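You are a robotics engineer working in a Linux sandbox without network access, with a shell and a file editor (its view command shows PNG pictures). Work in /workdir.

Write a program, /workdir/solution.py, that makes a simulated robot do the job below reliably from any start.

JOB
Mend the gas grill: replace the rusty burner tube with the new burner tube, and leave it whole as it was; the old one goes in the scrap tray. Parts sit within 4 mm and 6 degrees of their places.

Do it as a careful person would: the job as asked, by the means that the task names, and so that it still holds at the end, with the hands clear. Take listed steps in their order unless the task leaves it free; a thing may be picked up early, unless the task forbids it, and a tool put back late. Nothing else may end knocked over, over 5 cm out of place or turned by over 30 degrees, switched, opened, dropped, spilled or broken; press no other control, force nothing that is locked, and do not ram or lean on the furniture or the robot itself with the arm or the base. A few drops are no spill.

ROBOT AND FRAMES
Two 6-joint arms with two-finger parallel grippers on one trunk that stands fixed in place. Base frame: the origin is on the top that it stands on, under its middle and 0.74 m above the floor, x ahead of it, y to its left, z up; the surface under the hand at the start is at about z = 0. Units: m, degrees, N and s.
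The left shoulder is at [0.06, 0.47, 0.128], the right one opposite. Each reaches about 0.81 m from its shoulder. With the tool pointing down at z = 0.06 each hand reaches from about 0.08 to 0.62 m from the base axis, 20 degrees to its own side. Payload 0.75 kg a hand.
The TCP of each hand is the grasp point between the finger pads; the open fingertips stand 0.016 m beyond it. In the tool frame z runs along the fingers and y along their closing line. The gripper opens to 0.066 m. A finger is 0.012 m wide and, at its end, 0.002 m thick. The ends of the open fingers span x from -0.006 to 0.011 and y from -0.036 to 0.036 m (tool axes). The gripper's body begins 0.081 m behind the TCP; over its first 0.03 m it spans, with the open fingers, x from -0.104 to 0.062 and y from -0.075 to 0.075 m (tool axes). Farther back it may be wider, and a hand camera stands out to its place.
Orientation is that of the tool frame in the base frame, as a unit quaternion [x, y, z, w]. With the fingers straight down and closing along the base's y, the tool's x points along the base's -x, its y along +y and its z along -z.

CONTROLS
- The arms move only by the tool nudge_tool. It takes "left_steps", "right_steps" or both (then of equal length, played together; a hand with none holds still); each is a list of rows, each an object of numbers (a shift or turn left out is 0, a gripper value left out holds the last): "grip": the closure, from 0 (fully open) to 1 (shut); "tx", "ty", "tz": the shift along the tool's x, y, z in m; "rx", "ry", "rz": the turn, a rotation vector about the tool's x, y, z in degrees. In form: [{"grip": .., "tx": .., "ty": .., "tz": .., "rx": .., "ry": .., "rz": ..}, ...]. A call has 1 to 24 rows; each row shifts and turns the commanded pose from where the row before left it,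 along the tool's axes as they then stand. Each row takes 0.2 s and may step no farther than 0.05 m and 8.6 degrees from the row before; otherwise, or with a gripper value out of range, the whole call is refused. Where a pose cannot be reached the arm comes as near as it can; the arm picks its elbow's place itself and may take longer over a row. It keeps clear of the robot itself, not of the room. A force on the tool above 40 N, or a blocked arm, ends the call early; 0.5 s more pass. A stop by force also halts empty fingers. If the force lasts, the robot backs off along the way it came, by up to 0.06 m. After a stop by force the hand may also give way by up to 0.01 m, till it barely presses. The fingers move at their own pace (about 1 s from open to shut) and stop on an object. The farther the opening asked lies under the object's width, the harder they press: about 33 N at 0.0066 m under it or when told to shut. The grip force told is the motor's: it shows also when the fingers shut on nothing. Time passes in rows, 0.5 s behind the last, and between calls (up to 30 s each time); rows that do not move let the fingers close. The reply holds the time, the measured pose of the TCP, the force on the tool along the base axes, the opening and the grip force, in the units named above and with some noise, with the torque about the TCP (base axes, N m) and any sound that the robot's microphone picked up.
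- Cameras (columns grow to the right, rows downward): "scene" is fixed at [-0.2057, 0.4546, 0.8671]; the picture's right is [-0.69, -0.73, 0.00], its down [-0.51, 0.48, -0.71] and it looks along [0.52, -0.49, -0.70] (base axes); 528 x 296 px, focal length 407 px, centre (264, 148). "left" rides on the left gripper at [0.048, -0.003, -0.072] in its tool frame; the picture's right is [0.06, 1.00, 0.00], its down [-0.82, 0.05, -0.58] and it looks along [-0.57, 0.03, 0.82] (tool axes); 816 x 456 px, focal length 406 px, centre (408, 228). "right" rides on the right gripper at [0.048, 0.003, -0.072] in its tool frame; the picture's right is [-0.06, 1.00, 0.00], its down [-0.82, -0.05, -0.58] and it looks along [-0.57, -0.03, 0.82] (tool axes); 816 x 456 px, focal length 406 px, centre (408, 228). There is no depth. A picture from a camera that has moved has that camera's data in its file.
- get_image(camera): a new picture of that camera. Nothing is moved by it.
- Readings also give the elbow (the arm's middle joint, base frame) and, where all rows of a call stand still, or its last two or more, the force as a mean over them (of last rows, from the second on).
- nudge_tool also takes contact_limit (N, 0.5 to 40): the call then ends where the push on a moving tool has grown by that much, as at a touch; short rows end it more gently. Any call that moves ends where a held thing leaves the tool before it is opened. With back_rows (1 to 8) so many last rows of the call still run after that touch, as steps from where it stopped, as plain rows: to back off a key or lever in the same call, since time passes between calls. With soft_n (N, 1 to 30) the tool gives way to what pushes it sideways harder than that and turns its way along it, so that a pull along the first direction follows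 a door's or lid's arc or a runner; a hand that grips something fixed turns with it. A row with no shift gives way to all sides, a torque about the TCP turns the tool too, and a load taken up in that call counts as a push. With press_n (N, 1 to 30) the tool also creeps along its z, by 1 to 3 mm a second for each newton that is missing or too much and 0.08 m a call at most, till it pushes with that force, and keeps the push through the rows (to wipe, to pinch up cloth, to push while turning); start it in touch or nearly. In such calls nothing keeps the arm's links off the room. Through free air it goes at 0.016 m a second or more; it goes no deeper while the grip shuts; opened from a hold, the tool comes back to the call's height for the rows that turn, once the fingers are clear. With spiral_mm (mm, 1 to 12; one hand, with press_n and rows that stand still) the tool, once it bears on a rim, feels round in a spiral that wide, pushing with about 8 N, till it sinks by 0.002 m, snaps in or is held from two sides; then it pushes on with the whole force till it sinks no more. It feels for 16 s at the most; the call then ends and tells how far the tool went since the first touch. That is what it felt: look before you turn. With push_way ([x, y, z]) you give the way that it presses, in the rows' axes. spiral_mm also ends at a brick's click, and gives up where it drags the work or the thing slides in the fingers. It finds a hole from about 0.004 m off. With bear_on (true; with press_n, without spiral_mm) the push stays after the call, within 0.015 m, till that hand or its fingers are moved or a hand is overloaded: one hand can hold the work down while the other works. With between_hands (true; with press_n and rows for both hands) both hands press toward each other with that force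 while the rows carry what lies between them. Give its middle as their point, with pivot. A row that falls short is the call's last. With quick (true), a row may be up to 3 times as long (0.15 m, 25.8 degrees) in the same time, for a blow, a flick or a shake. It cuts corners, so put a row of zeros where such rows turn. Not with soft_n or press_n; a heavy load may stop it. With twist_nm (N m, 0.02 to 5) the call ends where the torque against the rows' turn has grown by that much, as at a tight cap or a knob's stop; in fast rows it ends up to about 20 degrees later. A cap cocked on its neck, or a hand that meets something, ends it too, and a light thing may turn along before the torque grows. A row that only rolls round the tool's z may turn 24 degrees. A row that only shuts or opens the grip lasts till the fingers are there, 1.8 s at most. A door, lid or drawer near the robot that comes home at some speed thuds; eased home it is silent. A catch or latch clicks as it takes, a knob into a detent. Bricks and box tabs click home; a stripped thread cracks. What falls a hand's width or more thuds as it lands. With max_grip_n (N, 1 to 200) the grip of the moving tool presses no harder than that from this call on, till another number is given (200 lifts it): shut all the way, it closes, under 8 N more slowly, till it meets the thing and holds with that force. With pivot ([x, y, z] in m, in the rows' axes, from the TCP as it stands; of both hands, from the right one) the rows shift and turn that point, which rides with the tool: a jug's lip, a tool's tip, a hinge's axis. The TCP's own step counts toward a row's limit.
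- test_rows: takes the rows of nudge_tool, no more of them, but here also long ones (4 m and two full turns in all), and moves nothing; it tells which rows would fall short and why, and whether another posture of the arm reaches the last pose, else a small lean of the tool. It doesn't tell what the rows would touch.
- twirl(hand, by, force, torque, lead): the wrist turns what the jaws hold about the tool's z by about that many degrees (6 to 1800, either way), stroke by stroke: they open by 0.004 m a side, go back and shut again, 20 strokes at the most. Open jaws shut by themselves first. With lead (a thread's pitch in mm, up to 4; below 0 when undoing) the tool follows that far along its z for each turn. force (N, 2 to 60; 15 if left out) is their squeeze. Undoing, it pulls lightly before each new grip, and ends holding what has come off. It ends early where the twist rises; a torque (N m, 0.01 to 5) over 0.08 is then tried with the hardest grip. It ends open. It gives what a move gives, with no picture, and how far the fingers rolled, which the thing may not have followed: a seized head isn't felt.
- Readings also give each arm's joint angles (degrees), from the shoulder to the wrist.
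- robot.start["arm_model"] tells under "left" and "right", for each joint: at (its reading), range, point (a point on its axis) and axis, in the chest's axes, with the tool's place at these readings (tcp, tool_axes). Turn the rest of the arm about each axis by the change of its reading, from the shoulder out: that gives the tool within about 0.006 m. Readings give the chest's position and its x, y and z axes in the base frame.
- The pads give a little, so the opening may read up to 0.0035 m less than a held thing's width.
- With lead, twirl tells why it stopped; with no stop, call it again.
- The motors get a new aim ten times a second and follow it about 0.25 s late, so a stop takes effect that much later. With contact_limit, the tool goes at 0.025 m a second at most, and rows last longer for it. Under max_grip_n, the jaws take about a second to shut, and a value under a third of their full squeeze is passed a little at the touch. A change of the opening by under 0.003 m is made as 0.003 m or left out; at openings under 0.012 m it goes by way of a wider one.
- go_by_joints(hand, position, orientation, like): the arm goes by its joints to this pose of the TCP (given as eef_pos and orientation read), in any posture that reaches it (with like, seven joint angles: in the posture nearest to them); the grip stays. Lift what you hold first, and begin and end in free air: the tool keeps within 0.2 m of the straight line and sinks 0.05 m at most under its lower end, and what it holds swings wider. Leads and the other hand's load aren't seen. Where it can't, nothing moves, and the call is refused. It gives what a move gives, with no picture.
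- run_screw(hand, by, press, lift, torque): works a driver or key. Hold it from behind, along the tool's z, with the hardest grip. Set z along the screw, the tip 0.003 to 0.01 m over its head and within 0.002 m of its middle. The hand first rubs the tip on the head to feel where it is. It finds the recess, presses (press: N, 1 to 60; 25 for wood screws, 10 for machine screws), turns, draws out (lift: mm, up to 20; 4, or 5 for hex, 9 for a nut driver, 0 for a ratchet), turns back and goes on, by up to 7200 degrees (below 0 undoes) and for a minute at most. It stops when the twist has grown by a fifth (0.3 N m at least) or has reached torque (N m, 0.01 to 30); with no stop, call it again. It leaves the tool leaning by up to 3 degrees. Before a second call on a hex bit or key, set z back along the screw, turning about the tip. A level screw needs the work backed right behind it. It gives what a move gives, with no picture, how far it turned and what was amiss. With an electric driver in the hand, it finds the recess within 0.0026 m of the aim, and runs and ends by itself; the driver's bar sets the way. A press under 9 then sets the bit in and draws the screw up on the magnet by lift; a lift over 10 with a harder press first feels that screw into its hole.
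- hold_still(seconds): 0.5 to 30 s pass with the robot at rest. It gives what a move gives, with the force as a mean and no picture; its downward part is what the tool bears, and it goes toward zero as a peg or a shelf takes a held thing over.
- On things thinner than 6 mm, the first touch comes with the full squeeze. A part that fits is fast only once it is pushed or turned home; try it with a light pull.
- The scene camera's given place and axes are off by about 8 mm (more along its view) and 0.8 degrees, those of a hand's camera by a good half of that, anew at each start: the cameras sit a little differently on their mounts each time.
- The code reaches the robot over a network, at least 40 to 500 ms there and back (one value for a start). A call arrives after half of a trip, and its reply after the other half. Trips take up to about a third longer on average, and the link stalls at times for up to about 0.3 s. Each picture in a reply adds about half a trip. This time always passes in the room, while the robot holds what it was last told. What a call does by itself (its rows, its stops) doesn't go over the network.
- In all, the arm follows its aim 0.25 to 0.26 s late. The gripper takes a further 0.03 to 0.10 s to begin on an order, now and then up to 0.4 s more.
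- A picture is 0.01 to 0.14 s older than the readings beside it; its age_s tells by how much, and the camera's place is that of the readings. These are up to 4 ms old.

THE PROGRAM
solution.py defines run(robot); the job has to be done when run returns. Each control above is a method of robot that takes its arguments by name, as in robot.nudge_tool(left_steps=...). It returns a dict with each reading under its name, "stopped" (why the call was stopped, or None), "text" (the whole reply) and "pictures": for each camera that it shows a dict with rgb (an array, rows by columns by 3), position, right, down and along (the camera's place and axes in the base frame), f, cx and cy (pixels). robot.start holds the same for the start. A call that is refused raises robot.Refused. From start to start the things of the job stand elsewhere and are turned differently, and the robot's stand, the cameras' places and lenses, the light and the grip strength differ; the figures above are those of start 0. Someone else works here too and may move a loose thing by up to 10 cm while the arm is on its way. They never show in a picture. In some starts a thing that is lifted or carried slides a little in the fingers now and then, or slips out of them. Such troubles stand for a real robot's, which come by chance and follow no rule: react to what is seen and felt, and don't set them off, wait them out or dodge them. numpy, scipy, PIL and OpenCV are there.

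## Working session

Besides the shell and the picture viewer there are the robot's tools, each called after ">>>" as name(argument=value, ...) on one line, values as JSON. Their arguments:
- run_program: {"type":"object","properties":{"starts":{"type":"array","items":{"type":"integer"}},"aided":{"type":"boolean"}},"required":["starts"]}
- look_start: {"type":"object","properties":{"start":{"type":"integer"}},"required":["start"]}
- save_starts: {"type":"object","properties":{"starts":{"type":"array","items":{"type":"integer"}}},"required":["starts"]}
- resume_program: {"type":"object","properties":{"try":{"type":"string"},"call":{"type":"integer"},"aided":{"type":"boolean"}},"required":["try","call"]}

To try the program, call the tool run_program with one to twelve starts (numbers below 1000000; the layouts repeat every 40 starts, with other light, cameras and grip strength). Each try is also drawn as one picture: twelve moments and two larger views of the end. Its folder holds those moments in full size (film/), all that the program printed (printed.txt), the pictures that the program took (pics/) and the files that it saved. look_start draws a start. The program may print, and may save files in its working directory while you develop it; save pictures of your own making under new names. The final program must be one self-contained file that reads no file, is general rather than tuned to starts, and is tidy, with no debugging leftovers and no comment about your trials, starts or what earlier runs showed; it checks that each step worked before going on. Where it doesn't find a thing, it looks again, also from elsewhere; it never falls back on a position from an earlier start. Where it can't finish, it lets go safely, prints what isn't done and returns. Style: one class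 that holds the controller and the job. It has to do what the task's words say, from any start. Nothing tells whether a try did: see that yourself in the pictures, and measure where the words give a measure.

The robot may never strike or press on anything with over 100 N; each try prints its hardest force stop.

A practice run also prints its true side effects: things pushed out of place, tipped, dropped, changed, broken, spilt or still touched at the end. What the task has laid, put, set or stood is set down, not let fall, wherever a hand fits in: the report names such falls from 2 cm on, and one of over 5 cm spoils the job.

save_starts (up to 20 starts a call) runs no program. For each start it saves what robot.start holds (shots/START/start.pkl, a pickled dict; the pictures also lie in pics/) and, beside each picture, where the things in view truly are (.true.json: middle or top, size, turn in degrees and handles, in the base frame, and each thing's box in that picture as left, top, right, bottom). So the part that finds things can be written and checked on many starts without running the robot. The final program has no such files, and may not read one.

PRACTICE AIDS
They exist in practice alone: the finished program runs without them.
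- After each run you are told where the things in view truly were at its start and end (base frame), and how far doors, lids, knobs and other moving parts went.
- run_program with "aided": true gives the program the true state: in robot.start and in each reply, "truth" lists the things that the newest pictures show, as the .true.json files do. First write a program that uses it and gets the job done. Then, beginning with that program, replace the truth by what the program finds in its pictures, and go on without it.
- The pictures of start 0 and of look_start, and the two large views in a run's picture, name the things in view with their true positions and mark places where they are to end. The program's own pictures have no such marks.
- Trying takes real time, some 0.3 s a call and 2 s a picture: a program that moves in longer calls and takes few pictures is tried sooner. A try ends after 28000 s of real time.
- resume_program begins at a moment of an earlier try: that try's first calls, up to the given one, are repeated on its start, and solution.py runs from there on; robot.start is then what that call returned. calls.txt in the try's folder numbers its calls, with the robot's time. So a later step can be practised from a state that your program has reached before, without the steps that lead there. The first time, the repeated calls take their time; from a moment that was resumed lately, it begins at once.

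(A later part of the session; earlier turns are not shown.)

View /workdir/dev/a.png

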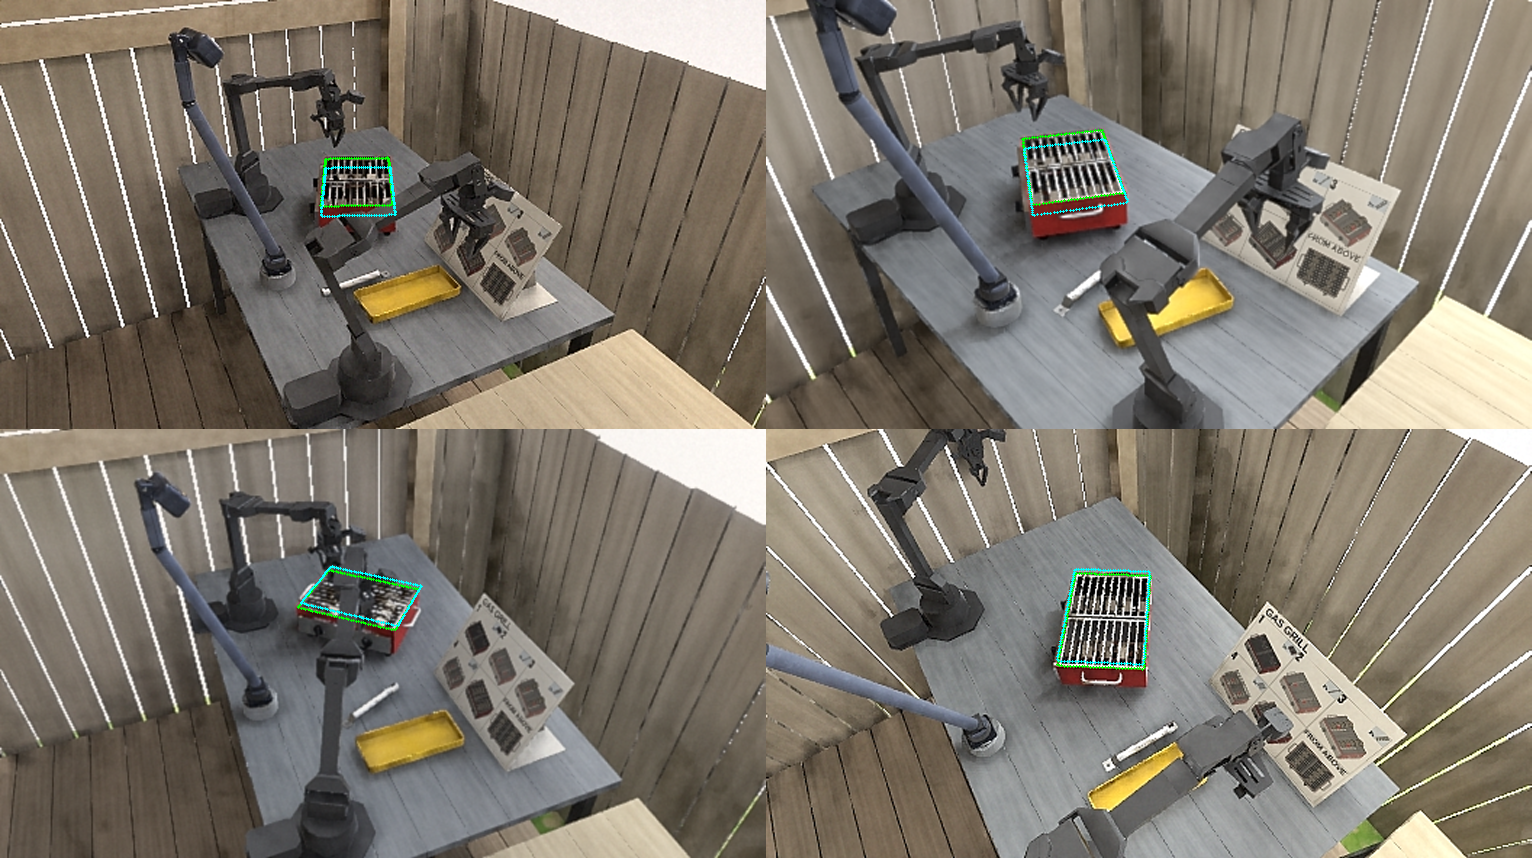

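```bash
cd /workdir && ls && ls runs && ls runs/013_start32 && ls runs/013_start32/pics | head -50 && cat src/00_head.py src/10_vision.py
```

```text
dev
pics
runs
shots
solution.py
src
start0
002_start1
004_start0
005_start32
006_start32
007_start32
008_start32
009_start32
010_start22
010_start3
010_start7
011_start3
012_start3
013_start13
013_start22
013_start32
013_start7
calls.txt
film
film.png
log.pkl
pics
printed.txt
solution.py
000_left.json
000_left.png
000_right.json
000_right.png
000_scene.json
000_scene.png
006_left.json
006_left.png
010_right.json
010_right.png
011_scene.json
011_scene.png
014_left.json
014_left.png
018_left.json
018_left.png
024_left.json
024_left.png
028_left.json
028_left.png
036_right.json
036_right.png
039_right.json
039_right.png
043_right.json
043_right.png
047_right.json
047_right.png
052_scene.json
052_scene.png
056_right.json
056_right.png
059_right.json
059_right.png
063_right.json
063_right.png
070_right.json
070_right.png
074_right.json
074_right.png
076_right.json
076_right.png
083_right.json
083_right.png
"""Replace the rusty burner tube of a gas grill with two arms and their hand cameras.

Poses are 4 x 4 matrices in the base frame, lengths are metres, angles are degrees.
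"""
from types import SimpleNamespace

import cv2
import numpy as np
from numpy.linalg import inv, norm
from scipy.optimize import least_squares
from scipy.spatial.transform import Rotation

HANDS = ("left", "right")


# ---------------------------------------------------------------- geometry

def shift(x=0.0, y=0.0, z=0.0):
    """A translation; the arguments may be arrays."""
    x, y, z = np.broadcast_arrays(x, y, z)
    pose = np.tile(np.eye(4), x.shape + (1, 1))
    pose[..., :3, 3] = np.stack([x, y, z], -1)
    return pose


def turn(axis, angle):
    """A rotation about "x", "y" or "z"; the angle may be an array."""
    angle = np.radians(angle)
    i, j = {"x": (1, 2), "y": (2, 0), "z": (0, 1)}[axis]
    pose = np.tile(np.eye(4), np.shape(angle) + (1, 1))
    pose[..., i, i] = pose[..., j, j] = np.cos(angle)
    pose[..., j, i] = np.sin(angle)
    pose[..., i, j] = -np.sin(angle)
    return pose


def from_vector(v):
    """The pose with translation v[:3] and rotation vector v[3:] in radians."""
    pose = shift(*v[:3])
    pose[:3, :3] = cv2.Rodrigues(np.array(v[3:], float))[0]
    return pose


def to_vector(pose):
    return np.r_[pose[:3, 3], Rotation.from_matrix(pose[:3, :3]).as_rotvec()]


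def apply(pose, points):
    return points @ np.swapaxes(pose[..., :3, :3], -1, -2) + pose[..., None, :3, 3]


def gap(a, b):
    """Distance and angle between two poses."""
    v = to_vector(inv(a) @ b)
    return norm(v[:3]), np.degrees(norm(v[3:]))


def yaw_of(pose):
    return np.degrees(np.arctan2(pose[1, 0], pose[0, 0]))


def tilt_of(pose):
    return np.degrees(np.arccos(np.clip(pose[2, 2], -1, 1)))


def flat(x, y, yaw, z=0.0):
    return shift(x, y, z) @ turn("z", yaw)


def raised(pose, dz):
    return shift(z=dz) @ pose


def pointing_down(yaw, pitch=0.0, roll=0.0):
    """Tool axes that face the direction yaw; pitch swings the fingertips forward."""
    return turn("z", yaw) @ turn("y", -pitch) @ turn("x", roll) @ turn("y", 180)


# ---------------------------------------------------------------- the arms

SHOULDER = {"left": np.array([0.06, 0.47, 0.128]), "right": np.array([0.06, -0.47, 0.128])}
UPPER_ARM = (0.05955, 0.3)
FOREARM = 0.3
WRIST_TO_TCP = 0.2
JOINT_LOW = np.array([-170, -100, 24.5, -120, 12, -170])
JOINT_HIGH = np.array([170, 67, 165, 120, 123, 170])
FULL_OPENING = 0.066


def forward(hand, q):
    """Pose of the TCP for joint angles q[..., 6]."""
    q = np.moveaxis(np.asarray(q, float), -1, 0)
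    return (shift(*SHOULDER[hand]) @ turn("z", -q[0]) @ turn("y", q[1])
            @ shift(UPPER_ARM[0], 0, UPPER_ARM[1]) @ turn("y", q[2]) @ shift(z=FOREARM)
            @ turn("z", -q[3]) @ turn("y", q[4]) @ turn("z", -q[5]) @ shift(z=WRIST_TO_TCP))


def inverse(hand, pose):
    """Elbow-up joint angles for TCP poses; out of reach, the elbow comes out straight."""
    wrist = pose[..., :3, 3] - WRIST_TO_TCP * pose[..., :3, 2] - SHOULDER[hand]
    waist = -np.arctan2(wrist[..., 1], wrist[..., 0])
    upper, crank = np.hypot(*UPPER_ARM), np.arctan2(*UPPER_ARM)
    bend = np.arccos(np.clip(((wrist ** 2).sum(-1) - upper ** 2 - FOREARM ** 2)
                             / (2 * upper * FOREARM), -1, 1))
    lean = (np.arctan2(np.hypot(wrist[..., 0], wrist[..., 1]), wrist[..., 2])
            - np.arctan2(FOREARM * np.sin(bend), upper + FOREARM * np.cos(bend)))
    m = turn("y", -np.degrees(lean + bend)) @ turn("z", np.degrees(waist)) @ pose
    return np.degrees(np.stack([
        waist, lean - crank, bend + crank, -np.arctan2(m[..., 1, 2], m[..., 0, 2]),
        np.arccos(np.clip(m[..., 2, 2], -1, 1)), -np.arctan2(m[..., 2, 1], -m[..., 2, 0])], -1))


def read_pose(reply, hand):
    pose = shift(*reply[hand + "_eef_pos"])
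    pose[:3, :3] = Rotation.from_quat(reply[hand + "_orientation"]).as_matrix()
    return pose


# ---------------------------------------------------------------- seeing edges

GREY, RED, YELLOW, EITHER = range(4)
POINT, TANGENT, BRIGHT, FACING = (slice(i, i + 3) for i in (0, 3, 6, 9))
RADIUS, CHANNEL = 12, 13


def edge(a, b, bright, count, channel=GREY, radius=0.0, facing=(0, 0, 0)):
    """Samples of a straight edge; bright points to the side with more of the channel.

    With a radius it is one flank of a bright round bar whose axis runs from a to b.
    With facing, it shows only to a camera on that side.
    """
    a, b = np.array(a, float), np.array(b, float)
    points = a + np.outer((np.arange(count) + 0.5) / count, b - a)
    rest = np.r_[(b - a) / norm(b - a), bright, facing, radius, channel]
    return np.c_[points, np.tile(rest, (count, 1))]


def bar(a, b, radius, count, channel=GREY):
    return np.vstack([edge(a, b, (0, 0, 0), count, channel, s * radius) for s in (-1, 1)])


def spot(centre, u, v, count):
    """Samples round a dark ellipse with the half axes u and v."""
    angles = np.arange(count) * 2 * np.pi / count
    rays = np.outer(np.cos(angles), u) + np.outer(np.sin(angles), v)
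    sides = np.outer(-np.sin(angles), u) + np.outer(np.cos(angles), v)
    normal = np.cross(u, v)
    return np.vstack([edge(centre + ray - side, centre + ray + side, ray, 1,
                           facing=normal / norm(normal)) for ray, side in zip(rays, sides)])


def moved(model, pose):
    model = model.copy()
    model[:, POINT] = apply(pose, model[:, POINT])
    for column in (TANGENT, BRIGHT, FACING):
        model[:, column] = model[:, column] @ pose[:3, :3].T
    return model


def gradients(rgb, blur):
    """For grey, red and yellow, the gradient of a measure that hardly depends on the light."""
    r, g, b = np.moveaxis(cv2.GaussianBlur(rgb.astype(np.float32), (0, 0), blur), -1, 0)
    grey = (r + g + b) / 3
    channels = (60 * np.log(grey + 25), 120 * (r - (g + b) / 2) / (grey + 60),
                100 * ((r + g) / 2 - b) / (grey + 60))
    return [np.dstack([cv2.Sobel(c, cv2.CV_32F, 1, 0), cv2.Sobel(c, cv2.CV_32F, 0, 1)]) / 8
            for c in channels]


def make_view(picture):
    axes = Rotation.from_matrix(np.c_[picture["right"], picture["down"], picture["along"]])
    pose = shift(*picture["position"])
    pose[:3, :3] = axes.as_matrix()
    rgb = np.ascontiguousarray(picture["rgb"])
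    return SimpleNamespace(rgb=rgb, pose=pose, f=picture["f"], slopes=gradients(rgb, 0.6),
                           centre=np.array([picture["cx"], picture["cy"]]) - 0.5,
                           hidden=np.zeros(rgb.shape[:2], np.uint8))


def pixels(view, points):
    """Where points in the camera's frame show in its picture."""
    depth = points[..., 2:]
    return np.where(depth > 0.015, view.f * points[..., :2] / np.maximum(depth, 0.015)
                    + view.centre, -1000.0)


def sample(image, uv, outside=0, mode=cv2.INTER_LINEAR):
    return cv2.remap(image, uv.astype(np.float32), None, mode, borderValue=outside)


def hide(view, points, margin=4):
    """Mark the convex outline of points in the base frame as hidden from the view."""
    points = apply(inv(view.pose), points)
    points[:, 2] = np.maximum(points[:, 2], 0.016)
    outline = cv2.convexHull(pixels(view, points).astype(np.int32))
    cv2.fillConvexPoly(view.hidden, outline, 1)
    cv2.polylines(view.hidden, [outline], True, 1, 2 * margin)


def outline_in(view, model, pose):
    """Points in the camera's frame, their normals in the picture and whether they face it."""
    model = moved(model, inv(view.pose) @ pose)
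    points, radius = model[:, POINT], model[:, RADIUS]
    across = np.cross(model[:, TANGENT], points)
    across /= norm(across, axis=1, keepdims=True) + 1e-12
    side = np.where(radius != 0, -np.sign(radius), np.sign((across * model[:, BRIGHT]).sum(1)))
    normals = across[:, :2] / (norm(across[:, :2], axis=1, keepdims=True) + 1e-12)
    facing = -(model[:, FACING] * points).sum(1) / norm(points, axis=1)
    shows = (facing > 0.3) | ~model[:, FACING].any(1)
    return points + across * radius[:, None], normals * side[:, None], shows


def match_edges(view, model, pose, reach):
    """Look along each sample's normal, reach pixels either way, for the edge it stands for."""
    points, normals, shows = outline_in(view, model, pose)
    uv = pixels(view, points)
    steps = np.arange(-reach - 0.5, reach + 0.6, 0.5)
    rays = uv[:, None] + normals[:, None] * steps[:, None]
    strength = np.zeros(rays.shape[:2])
    for channel in np.unique(model[:, CHANNEL]).astype(int):
        rows = model[:, CHANNEL] == channel
        nx, ny = normals[rows].T[:, :, None]
        for source in ((GREY, RED) if channel == EITHER else (channel,)):
            gx, gy = np.moveaxis(sample(view.slopes[source], rays[rows], 0, cv2.INTER_CUBIC), -1, 0)
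            along = np.abs(gx * nx + gy * ny) if channel == EITHER else gx * nx + gy * ny
            strength[rows] += np.maximum(along - np.abs(gx * ny - gy * nx), 0)
    hidden = sample(view.hidden, rays, 1, cv2.INTER_NEAREST) > 0
    strength[hidden] = 0
    before, here, after = strength[:, :-2], strength[:, 1:-1], strength[:, 2:]
    peaks = (here >= before) & (here > after) & (here > 1.5)
    merit = peaks * np.sqrt(here) * np.exp(-0.85 * (steps[1:-1] / reach) ** 2)
    best = np.arange(len(uv)), merit.argmax(1)
    curve = np.minimum(before[best] - 2 * here[best] + after[best], -1e-6)
    offset = steps[1:-1][best[1]] + 0.25 * (before[best] - after[best]) / curve
    shows &= ~hidden[:, len(steps) // 2]
    return uv + normals * offset[:, None], normals, shows & (merit[best] > 0), shows


def fit(view, model, pose, frame, sigma, reaches, start=np.zeros(6)):
    """Move the model onto the picture's edges.

    The pose may change by about sigma (metres, degrees) along and round the axes of frame.
    """
    sigma = np.r_[sigma[:3], np.radians(sigma[3:])]
    v, local = start * sigma, inv(frame) @ pose
    hits, shows = np.zeros(0), np.zeros(1)
    for reach in reaches:
        found, normals, good, shows = match_edges(view, model, frame @ from_vector(v) @ local, reach)
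        if good.sum() < 6:
            hits = np.zeros(0)
            break
        found, normals, used = found[good], normals[good], model[good]
        scale = max(0.8, reach / 4)
        axes = inv(view.pose) @ frame
        for _ in range(3):
            points = outline_in(view, used, frame @ from_vector(v) @ local)[0]
            miss = ((pixels(view, points) - found) * normals).sum(1)
            pull = np.c_[normals, -(normals * points[:, :2]).sum(1) / points[:, 2]]
            pull = (pull * view.f / points[:, 2:]) @ axes[:3, :3]
            slope = np.c_[pull, np.cross(apply(inv(axes), points) - v[:3], pull)]
            weight = 1 / (1 + (miss / scale) ** 2) / (2 * scale) ** 2
            normal = (slope.T * weight) @ slope + np.diag(sigma ** -2)
            v = v - np.linalg.solve(normal, (slope.T * weight) @ miss + v / sigma ** 2)
        hits = np.exp(-0.5 * (miss / 1.2) ** 2)
    return SimpleNamespace(pose=frame @ from_vector(v) @ local, hits=hits.sum(),
                           share=hits.sum() / max(shows.sum(), 20),
                           merit=hits.sum() - 0.3 * shows.sum() - 0.5 * norm(v / sigma) ** 2)


def best_fit(view, model, pose, frame, sigma, reaches, tries):
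    """The best of several fits, begun from scattered poses."""
    starts = np.random.default_rng(0).normal(size=(tries, 6)) * (np.arange(tries) > 0)[:, None]
    return max((fit(view, model, pose, frame, sigma, reaches, s) for s in starts),
               key=lambda result: result.merit)


def top_view(view, centre, half, z, cell):
    """The picture drawn onto the level z round centre, and which cells it really shows."""
    ticks = np.arange(-round(half / cell), round(half / cell) + 1) * cell
    x, y = np.meshgrid(centre[0] + ticks, centre[1] + ticks)
    uv = pixels(view, apply(inv(view.pose), np.dstack([x, y, np.full_like(x, z)])))
    distance = norm(view.pose[:3, 3] - (centre[0], centre[1], z))
    smooth = cv2.GaussianBlur(view.rgb, (0, 0), max(0.3, 0.35 * cell * view.f / distance))
    return sample(smooth, uv), sample(view.hidden, uv, 1, cv2.INTER_NEAREST) == 0


def scan(view, model, resting, centre, half, yaws, count, cell=0.002, slack=1):
    """Slide and turn a resting model over a square; return the poses that suit the edges best."""
    model = moved(model, resting)
    level = np.median(model[:, 2])
    size = round(half / cell)
    pad = round((norm(model[:, :2], axis=1).max() + 0.06) / cell)
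    rgb, shown = top_view(view, centre, (size + pad) * cell, level, cell)
    shown = cv2.erode(shown.astype(np.uint8), np.ones((3, 3))).astype(np.float32)
    slopes, responses = gradients(rgb, 0.5), {}

    def response(channel, octant):
        if (channel, octant) not in responses:
            nx, ny = np.cos(octant * np.pi / 8), np.sin(octant * np.pi / 8)
            total = 0
            for source in ((GREY, RED) if channel == EITHER else (channel,)):
                gx, gy = np.moveaxis(slopes[source], -1, 0)
                along = np.abs(gx * nx + gy * ny) if channel == EITHER else gx * nx + gy * ny
                total = total + np.maximum(along - 1.5 * np.abs(gx * ny - gy * nx), 0)
            total = cv2.dilate((total / (total + 3) * shown).astype(np.float32),
                               np.ones((2 * slack + 1,) * 2))
            responses[channel, octant] = (total - cv2.blur(total, (15, 15)) / 2 - 0.1) * shown
        return responses[channel, octant]

    eye = view.pose[:3, 3]
    scores = np.zeros((len(yaws), 2 * size + 1, 2 * size + 1), np.float32)
    for score, yaw in zip(scores, yaws):
        points, normals, shows = outline_in(view, model, flat(*centre[:2], yaw))
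        marks = []
        for ray in (points, points + 1e-4 * np.c_[-normals[:, 1], normals[:, 0], 0 * shows]):
            ray = ray @ view.pose[:3, :3].T
            marks.append(eye[:2] + ray[:, :2] * (level - eye[2]) / ray[:, 2:])
        run = marks[1] - marks[0]
        octants = np.round(np.arctan2(run[:, 0], -run[:, 1]) * 8 / np.pi).astype(int) % 16
        cells = np.clip(np.round((marks[0] - centre[:2]) / cell).astype(int), -pad, pad) + pad
        for (i, j), octant, channel in zip(cells[shows], octants[shows], model[shows, CHANNEL]):
            score += response(int(channel), octant)[j:j + 2 * size + 1, i:i + 2 * size + 1]
    poses = []
    for _ in range(count):
        k, j, i = np.unravel_index(scores.argmax(), scores.shape)
        poses.append(flat(centre[0] + (i - size) * cell, centre[1] + (j - size) * cell, yaws[k])
                     @ resting)
        alike = np.abs((np.asarray(yaws) - yaws[k] + 180) % 360 - 180) < 10
        scores[alike, max(j - 3, 0):j + 4, max(i - 3, 0):i + 4] = -np.inf
    return poses
```

```bash
cd /workdir && cat src/20_models.py src/30_control.py
```

```text
# ---------------------------------------------------------------- the things

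RIM = (0.166, 0.116, 0.128)
HALF_PITCH = 0.084


def rim_edges():
    a, b, z = RIM
    return np.vstack([edge((s * a, -b, z), (s * a, b, z), (s, 0, 0), 30, RED) for s in (-1, 1)]
                     + [edge((-a, s * b, z), (a, s * b, z), (0, s, 0), 40, RED) for s in (-1, 1)])


def grate_edges():
    rows = [bar((-0.07, y, 0.0155), (0.07, y, 0.0155), 0.0024, 8) for y in np.arange(-5, 6) * 0.022]
    for s in (-1, 1):
        rows.append(edge((s * 0.08, -0.112, 0.018), (s * 0.08, 0.112, 0.018), (-s, 0, 0), 40))
        rows += [edge((s * 0.074, y - 0.006, 0.018), (s * 0.074, y + 0.006, 0.018), (s, 0, 0), 2)
                 for y in np.arange(-4.5, 5) * 0.022]
        rows += [edge((s * 0.074, e * 0.114, 0.018), (s * 0.08, e * 0.114, 0.018), (0, -e, 0), 3)
                 for e in (-1, 1)]
    return np.vstack(rows)


def shield_edges():
    rows = []
    for s in (-1, 1):
        for y in np.arange(-2, 3) * 0.0492:
            rows += [edge((s * 0.026, y + e * 0.0146, 0.0129), (s * 0.002, y + e * 0.0146, 0.025),
                          (0, -e, 0), 5) for e in (-1, 1)]
            rows.append(edge((s * 0.0281, y - 0.014, 0.0119), (s * 0.0281, y + 0.014, 0.0119),
                             (-s, 0, 0), 6, EITHER))
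        for y in np.arange(-1.5, 2) * 0.0492:
            rows += [edge((s * x, y - 0.008, 0.0118), (s * x, y + 0.008, 0.0118), (s * e, 0, 0), 3)
                     for x, e in ((0.0281, -1), (0.0259, 1))]
    return np.vstack(rows)


def finger_edges(opening):
    rows = []
    for s in (-1, 1):
        y = s * opening / 2
        rows += [edge((-0.0022, y, 0.016), (-0.019, y + s * 0.0047, -0.03), (0, -s, 0), 20),
                 edge((0.0077, y, 0.016), (-0.0022, y, 0.016), (0, -s, 0), 8),
                 edge((0.0077, y + s * 0.0017, 0.016), (0.0139, y + s * 0.0153, -0.015),
                      (1, 0, 0.3), 20)]
    return np.vstack(rows)


def finger_hull(opening, side):
    """Corners, in the tool's frame, of what a finger hides from its camera."""
    corners = np.array([(-0.0022, 0, 0.016), (0.0077, 0, 0.016), (0.0077, 0.0017, 0.016),
                        (-0.026, 0.0068, -0.05), (0.0185, 0.0255, -0.038), (0.012, 0.06, -0.05),
                        (-0.026, 0.09, -0.05)])
    return (corners + (0, opening / 2, 0)) * (1, side, 1)


def tray_edges():
    a, b, z = 0.06, 0.14, 0.028
    return np.vstack([edge((s * a, 0.01 - b, z), (s * a, b - 0.01, z), (-s, 0, 0), 30, YELLOW)
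                      for s in (-1, 1)]
                     + [edge((0.01 - a, s * b, z), (a - 0.01, s * b, z), (0, -s, 0), 15, YELLOW)
                        for s in (-1, 1)])


WHOLE_GRILL = np.vstack([rim_edges()] + [moved(grate_edges(), shift(s * HALF_PITCH, 0, 0.107))
                                         for s in (-1, 1)])


# ---------------------------------------------------------------- the controller and the job

MIRROR = {"left": np.ones(6), "right": np.array([-1, 1, 1, -1, 1, -1])}
USUAL_PLAY = np.array([0.18, 0.8, 0.38, 0.13, 0.14, 0.12])
LONGEST_REACH = 0.598
ROW_KEYS = ("tx", "ty", "tz", "rx", "ry", "rz")


def within_reach(hand, pose):
    """The pose, drawn level toward the shoulder as far as the arm's length demands."""
    wrist = pose[:3, 3] - WRIST_TO_TCP * pose[:3, 2] - SHOULDER[hand]
    radius = norm(wrist[:2])
    spare = np.sqrt(max(LONGEST_REACH ** 2 - wrist[2] ** 2, 0.01)) - radius
    return shift(*(min(spare, 0) * wrist[:2] / radius)) @ pose


def polar(hand, point):
    """Bearing and level distance of a point from a shoulder."""
    x, y = np.asarray(point)[:2] - SHOULDER[hand][:2]
    return np.degrees(np.arctan2(y, x)), np.hypot(x, y)


def arc(hand, start, goal, bow=0.0):
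    """Poses that swing round the shoulder from start to goal, keeping what is level so."""
    q0, q1 = inverse(hand, start), inverse(hand, goal)
    spin = (q0[0] - q1[0]) + (q1[5] - q0[5])
    rest = goal[:3, :3] @ start[:3, :3].T @ turn("z", -spin)[:3, :3]
    spin += np.degrees(np.arctan2(rest[1, 0] - rest[0, 1], rest[0, 0] + rest[1, 1]))
    lean = to_vector(inv(turn("z", spin) @ start) @ goal)[3:]
    a, b = (np.r_[polar(hand, p[:3, 3]), p[2, 3]] for p in (start, goal))
    length = np.hypot(np.radians(b[0] - a[0]) * max(a[1], b[1]), norm(b[1:] - a[1:])) + 2 * bow
    count = 2 + int(max(length / 0.021, (abs(spin) + np.degrees(norm(lean))) / 4.2))
    poses = []
    for t in np.sin(np.arange(1, count + 1) / count * np.pi / 2) ** 2:
        bearing, radius, z = a + t * (b - a)
        pose = turn("z", t * spin) @ start @ from_vector(np.r_[0, 0, 0, t * lean])
        pose[:3, 3] = (flat(*SHOULDER[hand][:2], bearing)
                       @ shift(radius - 4 * bow * t * (1 - t), 0, z))[:3, 3]
        poses.append(within_reach(hand, pose))
    return np.array(poses[:-1] + [goal])


class GrillRepair:
    """Drives both arms through the repair, guided by the cameras."""

    def __init__(self, robot):
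        self.robot = robot
        self.reply = robot.start
        self.fresh = True
        self.arm = {}
        for hand in HANDS:
            eye = inv(read_pose(robot.start, hand)) @ make_view(robot.start["pictures"][hand]).pose
            self.arm[hand] = SimpleNamespace(
                stated_eye=eye, eye=eye, offset=np.zeros(6), lead=np.zeros(6), play=USUAL_PLAY.copy(),
                doubt=np.array([np.diag([p, 0.3 * p]) ** 2 for p in USUAL_PLAY]))
        self.grill = None

    # ------------------------------------------------------------ moving

    def joints(self, hand):
        return np.array(self.reply[hand + "_joint angles"])[[0, 1, 3, 4, 5, 6]] * MIRROR[hand]

    def tool(self, hand):
        """Where the TCP truly is."""
        return forward(hand, inverse(hand, read_pose(self.reply, hand)) + self.arm[hand].offset)

    def opening(self, hand):
        return self.reply[hand + "_opening"]

    def take_in(self, reply):
        """Keep a reply; what a joint has moved by is no longer lead of its command."""
        before = {hand: self.joints(hand) for hand in HANDS}
        self.reply, self.fresh = reply, True
        for hand in HANDS:
            self.arm[hand].lead -= self.joints(hand) - before[hand]

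    def refresh(self):
        if not self.fresh:
            self.take_in(self.robot.hold_still(seconds=0.5))

    def follow(self, hand, poses, touching=False):
        """Lead the TCP through true poses; return whether the move ran to its end.

        Friction makes each joint trail its command by its play, so the command leads by as
        much. Lead and play are estimated from the free moves.
        """
        self.refresh()
        arm, start = self.arm[hand], self.joints(hand)
        aims, side, mark = [start + arm.lead], np.zeros(6), start
        for q in inverse(hand, np.array(poses)) - arm.offset:
            moves = np.abs(q - mark) > 0.07
            side, mark = np.where(moves, np.sign(q - mark), side), np.where(moves, q, mark)
            aims.append(q + np.where(side, side * arm.play, 0.7 * np.clip(arm.lead, -arm.play, arm.play)))
        commanded = list(forward(hand, np.array(aims + aims[-1:])))
        rows = []
        for a, b in zip(commanded, commanded[1:]):
            v = to_vector(inv(a) @ b)
            parts = 1 + int(max(norm(v[:3]) / 0.045, norm(v[3:]) / 0.14))
            steps = [from_vector(v * k / parts) for k in range(parts + 1)]
            for c, d in zip(steps, steps[1:]):
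                v = to_vector(inv(c) @ d)
                rows.append(dict(zip(ROW_KEYS, np.r_[v[:3], np.degrees(v[3:])].tolist())))
        arm.lead = aims[-1] - start
        for batch in np.array_split(rows, 1 + (len(rows) - 1) // 24):
            self.take_in(self.robot.nudge_tool(**{hand + "_steps": list(batch)}))
            if self.reply["stopped"] or "short" in self.reply["text"]:
                arm.lead[:] = 0
                arm.doubt[:, 0, 0] = 1
                return False
        if not touching:
            self.learn_play(arm, side, self.joints(hand) - start)
        return True

    @staticmethod
    def learn_play(arm, side, travelled):
        """A Kalman step for each joint: one that has been moving leads by just its play."""
        for j, doubt in enumerate(arm.doubt):
            doubt += np.diag([0.03 ** 2 + (0.02 * np.abs(travelled).max()) ** 2, 0.01 ** 2])
            if side[j] * travelled[j] > 0.15 or side[j] * arm.lead[j] > arm.play[j]:
                slope = np.array([1, -side[j]])
                gain = doubt @ slope / (slope @ doubt @ slope + 0.15 ** 2)
                change = gain * (arm.lead[j] - side[j] * arm.play[j])
                arm.lead[j] -= change[0]
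                arm.play[j] = np.clip(arm.play[j] - change[1], 0.4 * USUAL_PLAY[j], 1.6 * USUAL_PLAY[j])
                doubt -= np.outer(gain, slope @ doubt)

    def glide(self, hand, goal, step=0.004, touching=False):
        """Go to goal in a straight line."""
        self.refresh()
        start = self.tool(hand)
        v = to_vector(inv(start) @ goal)
        count = 2 + int(max(norm(v[:3]) / step, np.degrees(norm(v[3:])) / 3))
        return self.follow(hand, [start @ from_vector(v * k / count) for k in range(1, count + 1)],
                           touching)

    def settle(self, hand, goal, level=0.0007, height=0.0015):
        """Glide to goal and correct until the TCP is within the given distances of it."""
        for _ in range(6):
            if not self.glide(hand, goal):
                return False
            miss = self.tool(hand)[:3, 3] - goal[:3, 3]
            if norm(miss[:2]) < level and abs(miss[2]) < height and gap(self.tool(hand), goal)[1] < 0.5:
                break
        return True

    def swing(self, hand, goal, bow=0.0):
        self.refresh()
        return self.follow(hand, arc(hand, self.tool(hand), goal, bow))

    def set_opening(self, hand, opening):
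        row = {"grip": float(np.clip(1 - opening / FULL_OPENING, 0, 1))}
        self.take_in(self.robot.nudge_tool(**{hand + "_steps": [row]}))

    def rest(self, hand):
        """Fold the arm up ahead of its own shoulder, drawing it in before it turns."""
        for bearing in (polar(hand, self.tool(hand)[:3, 3])[0], 0):
            goal = flat(*SHOULDER[hand][:2], bearing) @ shift(0.22, 0, 0.29) @ pointing_down(0)
            if gap(self.tool(hand), goal)[0] > 0.02:
                self.swing(hand, goal)

    # ------------------------------------------------------------ looking

    def look(self, camera):
        """A new picture, with the camera's true pose and with the fingers marked as hidden."""
        view = make_view(self.robot.get_image(camera=camera)["pictures"][camera])
        self.fresh = False
        if camera in HANDS:
            arm = self.arm[camera]
            view.joints = inverse(camera, view.pose @ inv(arm.stated_eye))
            view.tool = forward(camera, view.joints + arm.offset)
            view.pose = view.tool @ arm.eye
            for side in (-1, 1):
                hide(view, apply(view.tool, finger_hull(self.opening(camera), side)))
        return view

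    def viewpoint(self, hand, target, height, around=0.0, pitch=0.0):
        """A TCP pose at the given height whose camera has the target before it."""
        ahead = (height + 0.072 - target[2]) * np.tan(np.radians(27 + pitch)) - 0.048
        bearing, radius = polar(hand, target)
        place = flat(*target[:2], bearing + around) @ shift(-min(ahead, radius - 0.2), 0, height)
        for _ in range(3):
            x, y = target[:2] - place[:2, 3]
            facing = np.degrees(np.arctan2(y, x)) if ahead < radius - 0.2 else bearing + around
            place = within_reach(hand, shift(*place[:3, 3]) @ pointing_down(facing, pitch))
        return place

    # ------------------------------------------------------------ calibrating

    def find_own_fingers(self, hand):
        """Learn from the outline of its fingers how a camera sits on the hand."""
        arm = self.arm[hand]
        for bearing, radius in ((0, 0.22), (-20, 0.2), (20, 0.24), (0, 0.3)):
            self.swing(hand, flat(*SHOULDER[hand][:2], bearing) @ shift(radius, 0, 0.29)
                       @ pointing_down(0, -12))
            view = self.look(hand)
            view.hidden[:] = 0
            result = best_fit(view, finger_edges(self.opening(hand)), view.tool, view.pose,
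                              (0.004, 0.004, 0.005, 0.4, 0.4, 0.4), (30, 15, 8, 4, 3), 12)
            if result.share > 0.7:
                arm.eye = inv(result.pose) @ view.pose
                return
        raise RuntimeError(f"the {hand} camera does not make out its own fingers")

    def spy_grill(self):
        """A rough place of the grill from the scene camera, or None."""
        view = self.look("scene")
        poses = scan(view, WHOLE_GRILL[::3], np.eye(4), np.array([0.35, 0.0]), 0.4,
                     np.arange(-180, 0, 3), 4, cell=0.004, slack=0)
        result = max((fit(view, WHOLE_GRILL, p, p, (0.01, 0.01, 0.008, 0.8, 0.8, 3), (3, 2, 2))
                      for p in poses), key=lambda r: r.merit)
        return result.pose if result.share > 0.3 else None

    @staticmethod
    def sight_grill(view, near, known):
        """The whole grill in a hand's picture; the camera's pose may be degrees off."""
        poses = [near] if known else []
        poses += scan(view, WHOLE_GRILL[::3], np.eye(4), near[:2, 3], 0.2, np.arange(-180, 0, 3), 3,
                      cell=0.004)
        results = []
        for pose in poses:
            rough = best_fit(view, rim_edges(), pose, pose @ shift(z=RIM[2]),
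                             (0.015, 0.015, 0.015, 4, 4, 3), (40, 25, 15, 8), 3)
            results.append(best_fit(view, WHOLE_GRILL, rough.pose, rough.pose @ shift(z=RIM[2]),
                                    (0.003, 0.003, 0.003, 1, 1, 0.7), (8, 5, 3, 3), 4))
        result = max(results, key=lambda r: r.merit)
        return result.pose if result.share > 0.6 and result.hits > 200 else None

    def solve_calibration(self, sightings, eyes):
        """Fit joint offsets, camera mounts and the grill's place; return each sighting's miss."""
        scale = np.r_[[0.001] * 3, np.radians([0.25] * 3)]
        mount = np.r_[[0.0007] * 3, np.radians([0.25] * 3)]

        def misses(v):
            grill = flat(*v[24:])
            return np.array([
                to_vector(inv(grill @ inv(seen)) @ forward(hand, q + v[12 * i:12 * i + 6])
                          @ eyes[hand] @ from_vector(v[12 * i + 6:12 * i + 12] * mount)) / scale
                for hand, q, seen in sightings for i in [HANDS.index(hand)]])

        prior = np.tile([1 / 3] * 6 + [1] * 6, 2)
        v = least_squares(lambda v: np.r_[misses(v).ravel(), v[:24] * prior],
                          np.r_[np.zeros(24), self.grill[:2, 3], yaw_of(self.grill)]).x
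        for hand, values in zip(HANDS, v[:24].reshape(2, 12)):
            self.arm[hand].offset = values[:6]
            self.arm[hand].eye = eyes[hand] @ from_vector(values[6:] * mount)
        self.grill = flat(*v[24:])
        return norm(misses(v), axis=1)

    def calibrate(self):
        """Look at the grill from several sides with each hand, to learn the joints' errors."""
        for hand in HANDS:
            self.find_own_fingers(hand)
        eyes = {hand: self.arm[hand].eye for hand in HANDS}
        self.grill = self.spy_grill()
        sightings = []
        for hand in HANDS:
            for height, around, pitch in ((0.30, 0, 5), (0.24, 60, 0), (0.25, -60, 0), (0.22, 0, 22)):
                target = self.grill[:3, 3] + (0, 0, RIM[2])
                self.swing(hand, self.viewpoint(hand, target, height, around, pitch))
                view = self.look(hand)
                pose = self.sight_grill(view, self.grill, bool(sightings))
                if pose is not None:
                    sightings.append((hand, view.joints, inv(view.pose) @ pose))
                    if len(sightings) == 1:
                        self.grill = flat(*pose[:2, 3], yaw_of(pose))
                    self.solve_calibration(sightings, eyes)
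            self.rest(hand)
        return self.solve_calibration(sightings, eyes)
```

```bash
cd /workdir && cat dev/devtail.py dev/e9.py dev/nv.py dev/sv.py; cat runs/013_start32/calls.txt | cut -c1-150 | head -70
```

```text
import pickle as _pk, time as _tm, traceback as _tb
np.set_printoptions(suppress=True,linewidth=200,precision=2)
LOG=[]
_fit=fit
def fit(view,model,pose,frame,sigma,reaches,start=np.zeros(6)):
    r=_fit(view,model,pose,frame,sigma,reaches,start)
    if hasattr(view,'rec'):
        k=len(model); old=view.rec['fits'].get(k)
        if old is None or r.merit>old['merit']: view.rec['fits'][k]=dict(model=model.astype(np.float32),pose=r.pose,merit=r.merit,share=r.share,hits=r.hits)
    return r
class Spy:
    def __init__(s,robot): s.r=robot; s.start=robot.start; s.Refused=robot.Refused; s.n=0; s.truth=None; s.t=0
    def __getattr__(s,name):
        def call(**kw):
            s.n+=1; r=getattr(s.r,name)(**kw)
            if name=='get_image': s.truth=r.get('truth')
            else:
                s.t=r.get('t')
                x=[l for l in r['text'].split('\n') if not l.startswith(('t:','left_','right_','chest','left joints','right joints'))]
                if x or r['stopped']: print('   !',s.n,name,x)
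            return r
        return call
class Dev(GrillRepair):
    def look(self,camera,*a,**k):
        v=super().look(camera,*a,**k)
        v.rec=dict(n=self.robot.n,cam=camera,pose=v.pose,tool=getattr(v,'tool',None),joints=getattr(v,'joints',None),f=v.f,centre=v.centre,fits={},truth=self.robot.truth,op=self.opening(camera) if camera in HANDS else 0,t=self.robot.t)
        LOG.append(v.rec); return v
def dif(A,B):
    v=to_vector(inv(A)@B); return np.r_[v[:3]*1e3,np.degrees(v[3:])]
def thing(tr,name,f=lambda t:True):
    t=[t for t in tr or [] if t['name']==name and 'centre' in t and f(t)]
    if not t: return None
    t=t[0]; T=flat(*t['centre'][:2],t['yaw'],t['centre'][2]-t['size'][2]/2)
    return T@shift(y=0.018) if name=='gas grill' else T
def run(robot):
    x=Dev(Spy(robot))
    try:
        for h in HANDS: x.rest(h)
        m=x.calibrate(); print('miss',m)
        for h in HANDS: print(h,x.arm[h].offset,dif(x.arm[h].stated_eye,x.arm[h].eye),x.arm[h].play)
        x.look('scene'); tr=x.robot.truth; print('grill',dif(thing(tr,'gas grill'),x.grill))
        U=thing(tr,'burner tube',lambda t:t['centre'][2]<0.03); h='right'
        if U is None: U=thing(robot.start['truth'],'burner tube',lambda t:t['centre'][2]<0.03)
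        x.swing(h,x.viewpoint(h,U[:3,3],0.26)); x.look(h)
        x.swing(h,x.viewpoint(h,U[:3,3],0.17)); x.look(h)
        yaw=min((90,-90),key=lambda a:abs(inverse(h,U@shift(z=0.1)@pointing_down(a))[5]))
        x.swing(h,U@shift(z=0.17)@pointing_down(yaw)); x.look(h)
        x.set_opening(h,0.044)
        x.settle(h,U@shift(z=0.075)@pointing_down(yaw)); x.look(h)
        x.settle(h,U@shift(z=0.02)@pointing_down(yaw)); x.look(h)
        x.set_opening(h,0); x.look(h); print(x.opening(h))
        x.settle(h,U@shift(z=0.04)@pointing_down(yaw)); x.look(h)
        x.settle(h,U@shift(z=0.019)@pointing_down(yaw)); x.set_opening(h,0.05); x.glide(h,U@shift(z=0.15)@pointing_down(yaw),0.01)
    except Exception: _tb.print_exc(file=__import__('sys').stdout)
    _pk.dump(LOG,open('log.pkl','wb'))
import pickle,glob,json,time,sys
for _f in sorted(glob.glob('/workdir/src/*.py')): exec(open(_f).read())
np.set_printoptions(suppress=True,linewidth=200,precision=2)
def load(run): return pickle.load(open(glob.glob(f'/workdir/runs/{run}*')[0]+'/log.pkl','rb'))
def shot(s): return pickle.load(open(f'/workdir/shots/{s}/start.pkl','rb'))
def truth(s):
    th={}
    for c in ['scene','left','right']:
        for t in json.load(open(f'/workdir/shots/{s}/pics/000_{c}.true.json'))['things']:
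            if 'centre' in t: th[(t['name'],tuple(t['centre']))]=t
    return list(th.values())
def thing(tr,name,f=lambda t:True):
    t=[t for t in tr if t['name']==name and 'centre' in t and f(t)]
    if not t: return None
    t=t[0]; T=flat(*t['centre'][:2],t['yaw'],t['centre'][2]-t['size'][2]/2)
    return T@shift(y=0.018) if name=='gas grill' else T
def draw(view,items,k=1,gam=1,flip=True,mask=False):
    im=(255*(view.rgb/255.)**gam).astype(np.uint8)
    if mask: im=im.copy(); im[view.hidden>0,2]=160
    im=cv2.resize(im,None,fx=k,fy=k,interpolation=cv2.INTER_CUBIC if k>=1 else cv2.INTER_AREA).copy()
    for S,T,col in items:
        P,n,ok=outline_in(view,S,T)
        for p in pixels(view,P)[ok]:
            if np.abs(p).max()<3000: cv2.circle(im,(int(round((p[0]+.5)*k-.5)),int(round((p[1]+.5)*k-.5))),1,col,-1)
    return np.ascontiguousarray(im[::-1,::-1]) if flip and view.rgb.shape[1]>600 else im
def mont(ims,cols,out='/workdir/dev/a.png'):
    h=max(i.shape[0] for i in ims);w=max(i.shape[1] for i in ims); M=np.zeros((h*((len(ims)+cols-1)//cols),w*cols,3),np.uint8)
    for k,i in enumerate(ims): M[(k//cols)*h:(k//cols)*h+i.shape[0],(k%cols)*w:(k%cols)*w+i.shape[1]]=i
    cv2.imwrite(out,M[...,::-1])
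def dif(A,B):
    v=to_vector(inv(A)@B); return np.r_[v[:3]*1e3,np.degrees(v[3:])]
def views(run):
    d=glob.glob(f'/workdir/runs/{run}*')[0]; out=[]
    for r in pickle.load(open(d+'/log.pkl','rb')):
        out.append(SimpleNamespace(**r,path=f"{d}/pics/{r['n']:03d}_{r['cam']}.png"))
    return out
def full(v):
    v.rgb=np.ascontiguousarray(cv2.imread(v.path)[...,::-1]); v.slopes=gradients(v.rgb,0.6); v.hidden=np.zeros(v.rgb.shape[:2],np.uint8)
    if v.cam in HANDS:
        for side in(-1,1): hide(v,apply(v.tool,finger_hull(v.op,side)))
    return v
# usage: sv.py cols scale [m] [n] run:idx[,idx] ...
from nv import *
cols=int(sys.argv[1]); k=float(sys.argv[2]); ims=[]; cs=[(0,255,0),(255,0,255),(0,255,255),(255,128,0)]
for a in sys.argv[3:]:
    if ':' not in a: continue
    run,idx=a.split(':'); V=views(run)
    for i in map(int,idx.split(',')):
        v=full(V[i]); im=draw(v,[] if 'n' in sys.argv else [(f['model'],f['pose'],cs[j%4]) for j,f in enumerate(v.fits.values())],k,0.85,mask='m' in sys.argv)
        cv2.putText(im,f"{i} n{v.n} "+' '.join('%.2f'%f['share'] for f in v.fits.values()),(3,14),0,0.45,(255,255,0),1); ims.append(im)
mont(ims,cols)
1 3.5 s nudge_tool
2 6.9 s nudge_tool
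3 8.3 s nudge_tool
4 9.9 s nudge_tool
5 9.9 s get_image
6 11.3 s hold_still
7 12.9 s nudge_tool
8 12.9 s get_image
9 13.3 s get_image
10 14.9 s hold_still
11 18.1 s nudge_tool
12 18.2 s get_image
13 20.1 s hold_still
14 24.2 s nudge_tool
15 24.2 s get_image
16 26.2 s hold_still
17 30.1 s nudge_tool
18 33.6 s nudge_tool
19 33.7 s get_image
20 35.8 s hold_still
21 40.8 s nudge_tool
22 40.9 s get_image
23 43.1 s hold_still
24 45.3 s nudge_tool
25 48.1 s nudge_tool
26 51.9 s nudge_tool
27 55.7 s nudge_tool
28 55.8 s get_image
29 58.0 s hold_still
30 59.8 s nudge_tool
31 59.9 s get_image
32 62.3 s hold_still
33 63.9 s nudge_tool
34 64.0 s get_image
35 66.3 s hold_still
36 68.7 s nudge_tool
37 68.8 s get_image
38 71.2 s hold_still
39 76.1 s nudge_tool
40 80.5 s nudge_tool
41 80.9 s get_image
42 82.0 s hold_still
43 86.5 s nudge_tool
44 86.5 s get_image
45 87.7 s hold_still
46 89.7 s nudge_tool
47 89.8 s get_image
48 91.0 s hold_still
49 95.2 s nudge_tool
50 95.2 s get_image
51 96.3 s nudge_tool
52 99.7 s nudge_tool
53 102.9 s nudge_tool
54 104.1 s nudge_tool
55 105.3 s nudge_tool
56 105.4 s get_image
57 106.6 s hold_still
58 110.4 s nudge_tool
59 110.5 s get_image
60 111.8 s nudge_tool
61 111.9 s get_image
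62 113.0 s hold_still
63 115.2 s nudge_tool
64 116.4 s nudge_tool
65 117.6 s nudge_tool
66 118.8 s nudge_tool
67 118.9 s get_image
68 120.1 s hold_still
69 122.3 s nudge_tool
70 123.5 s nudge_tool
```

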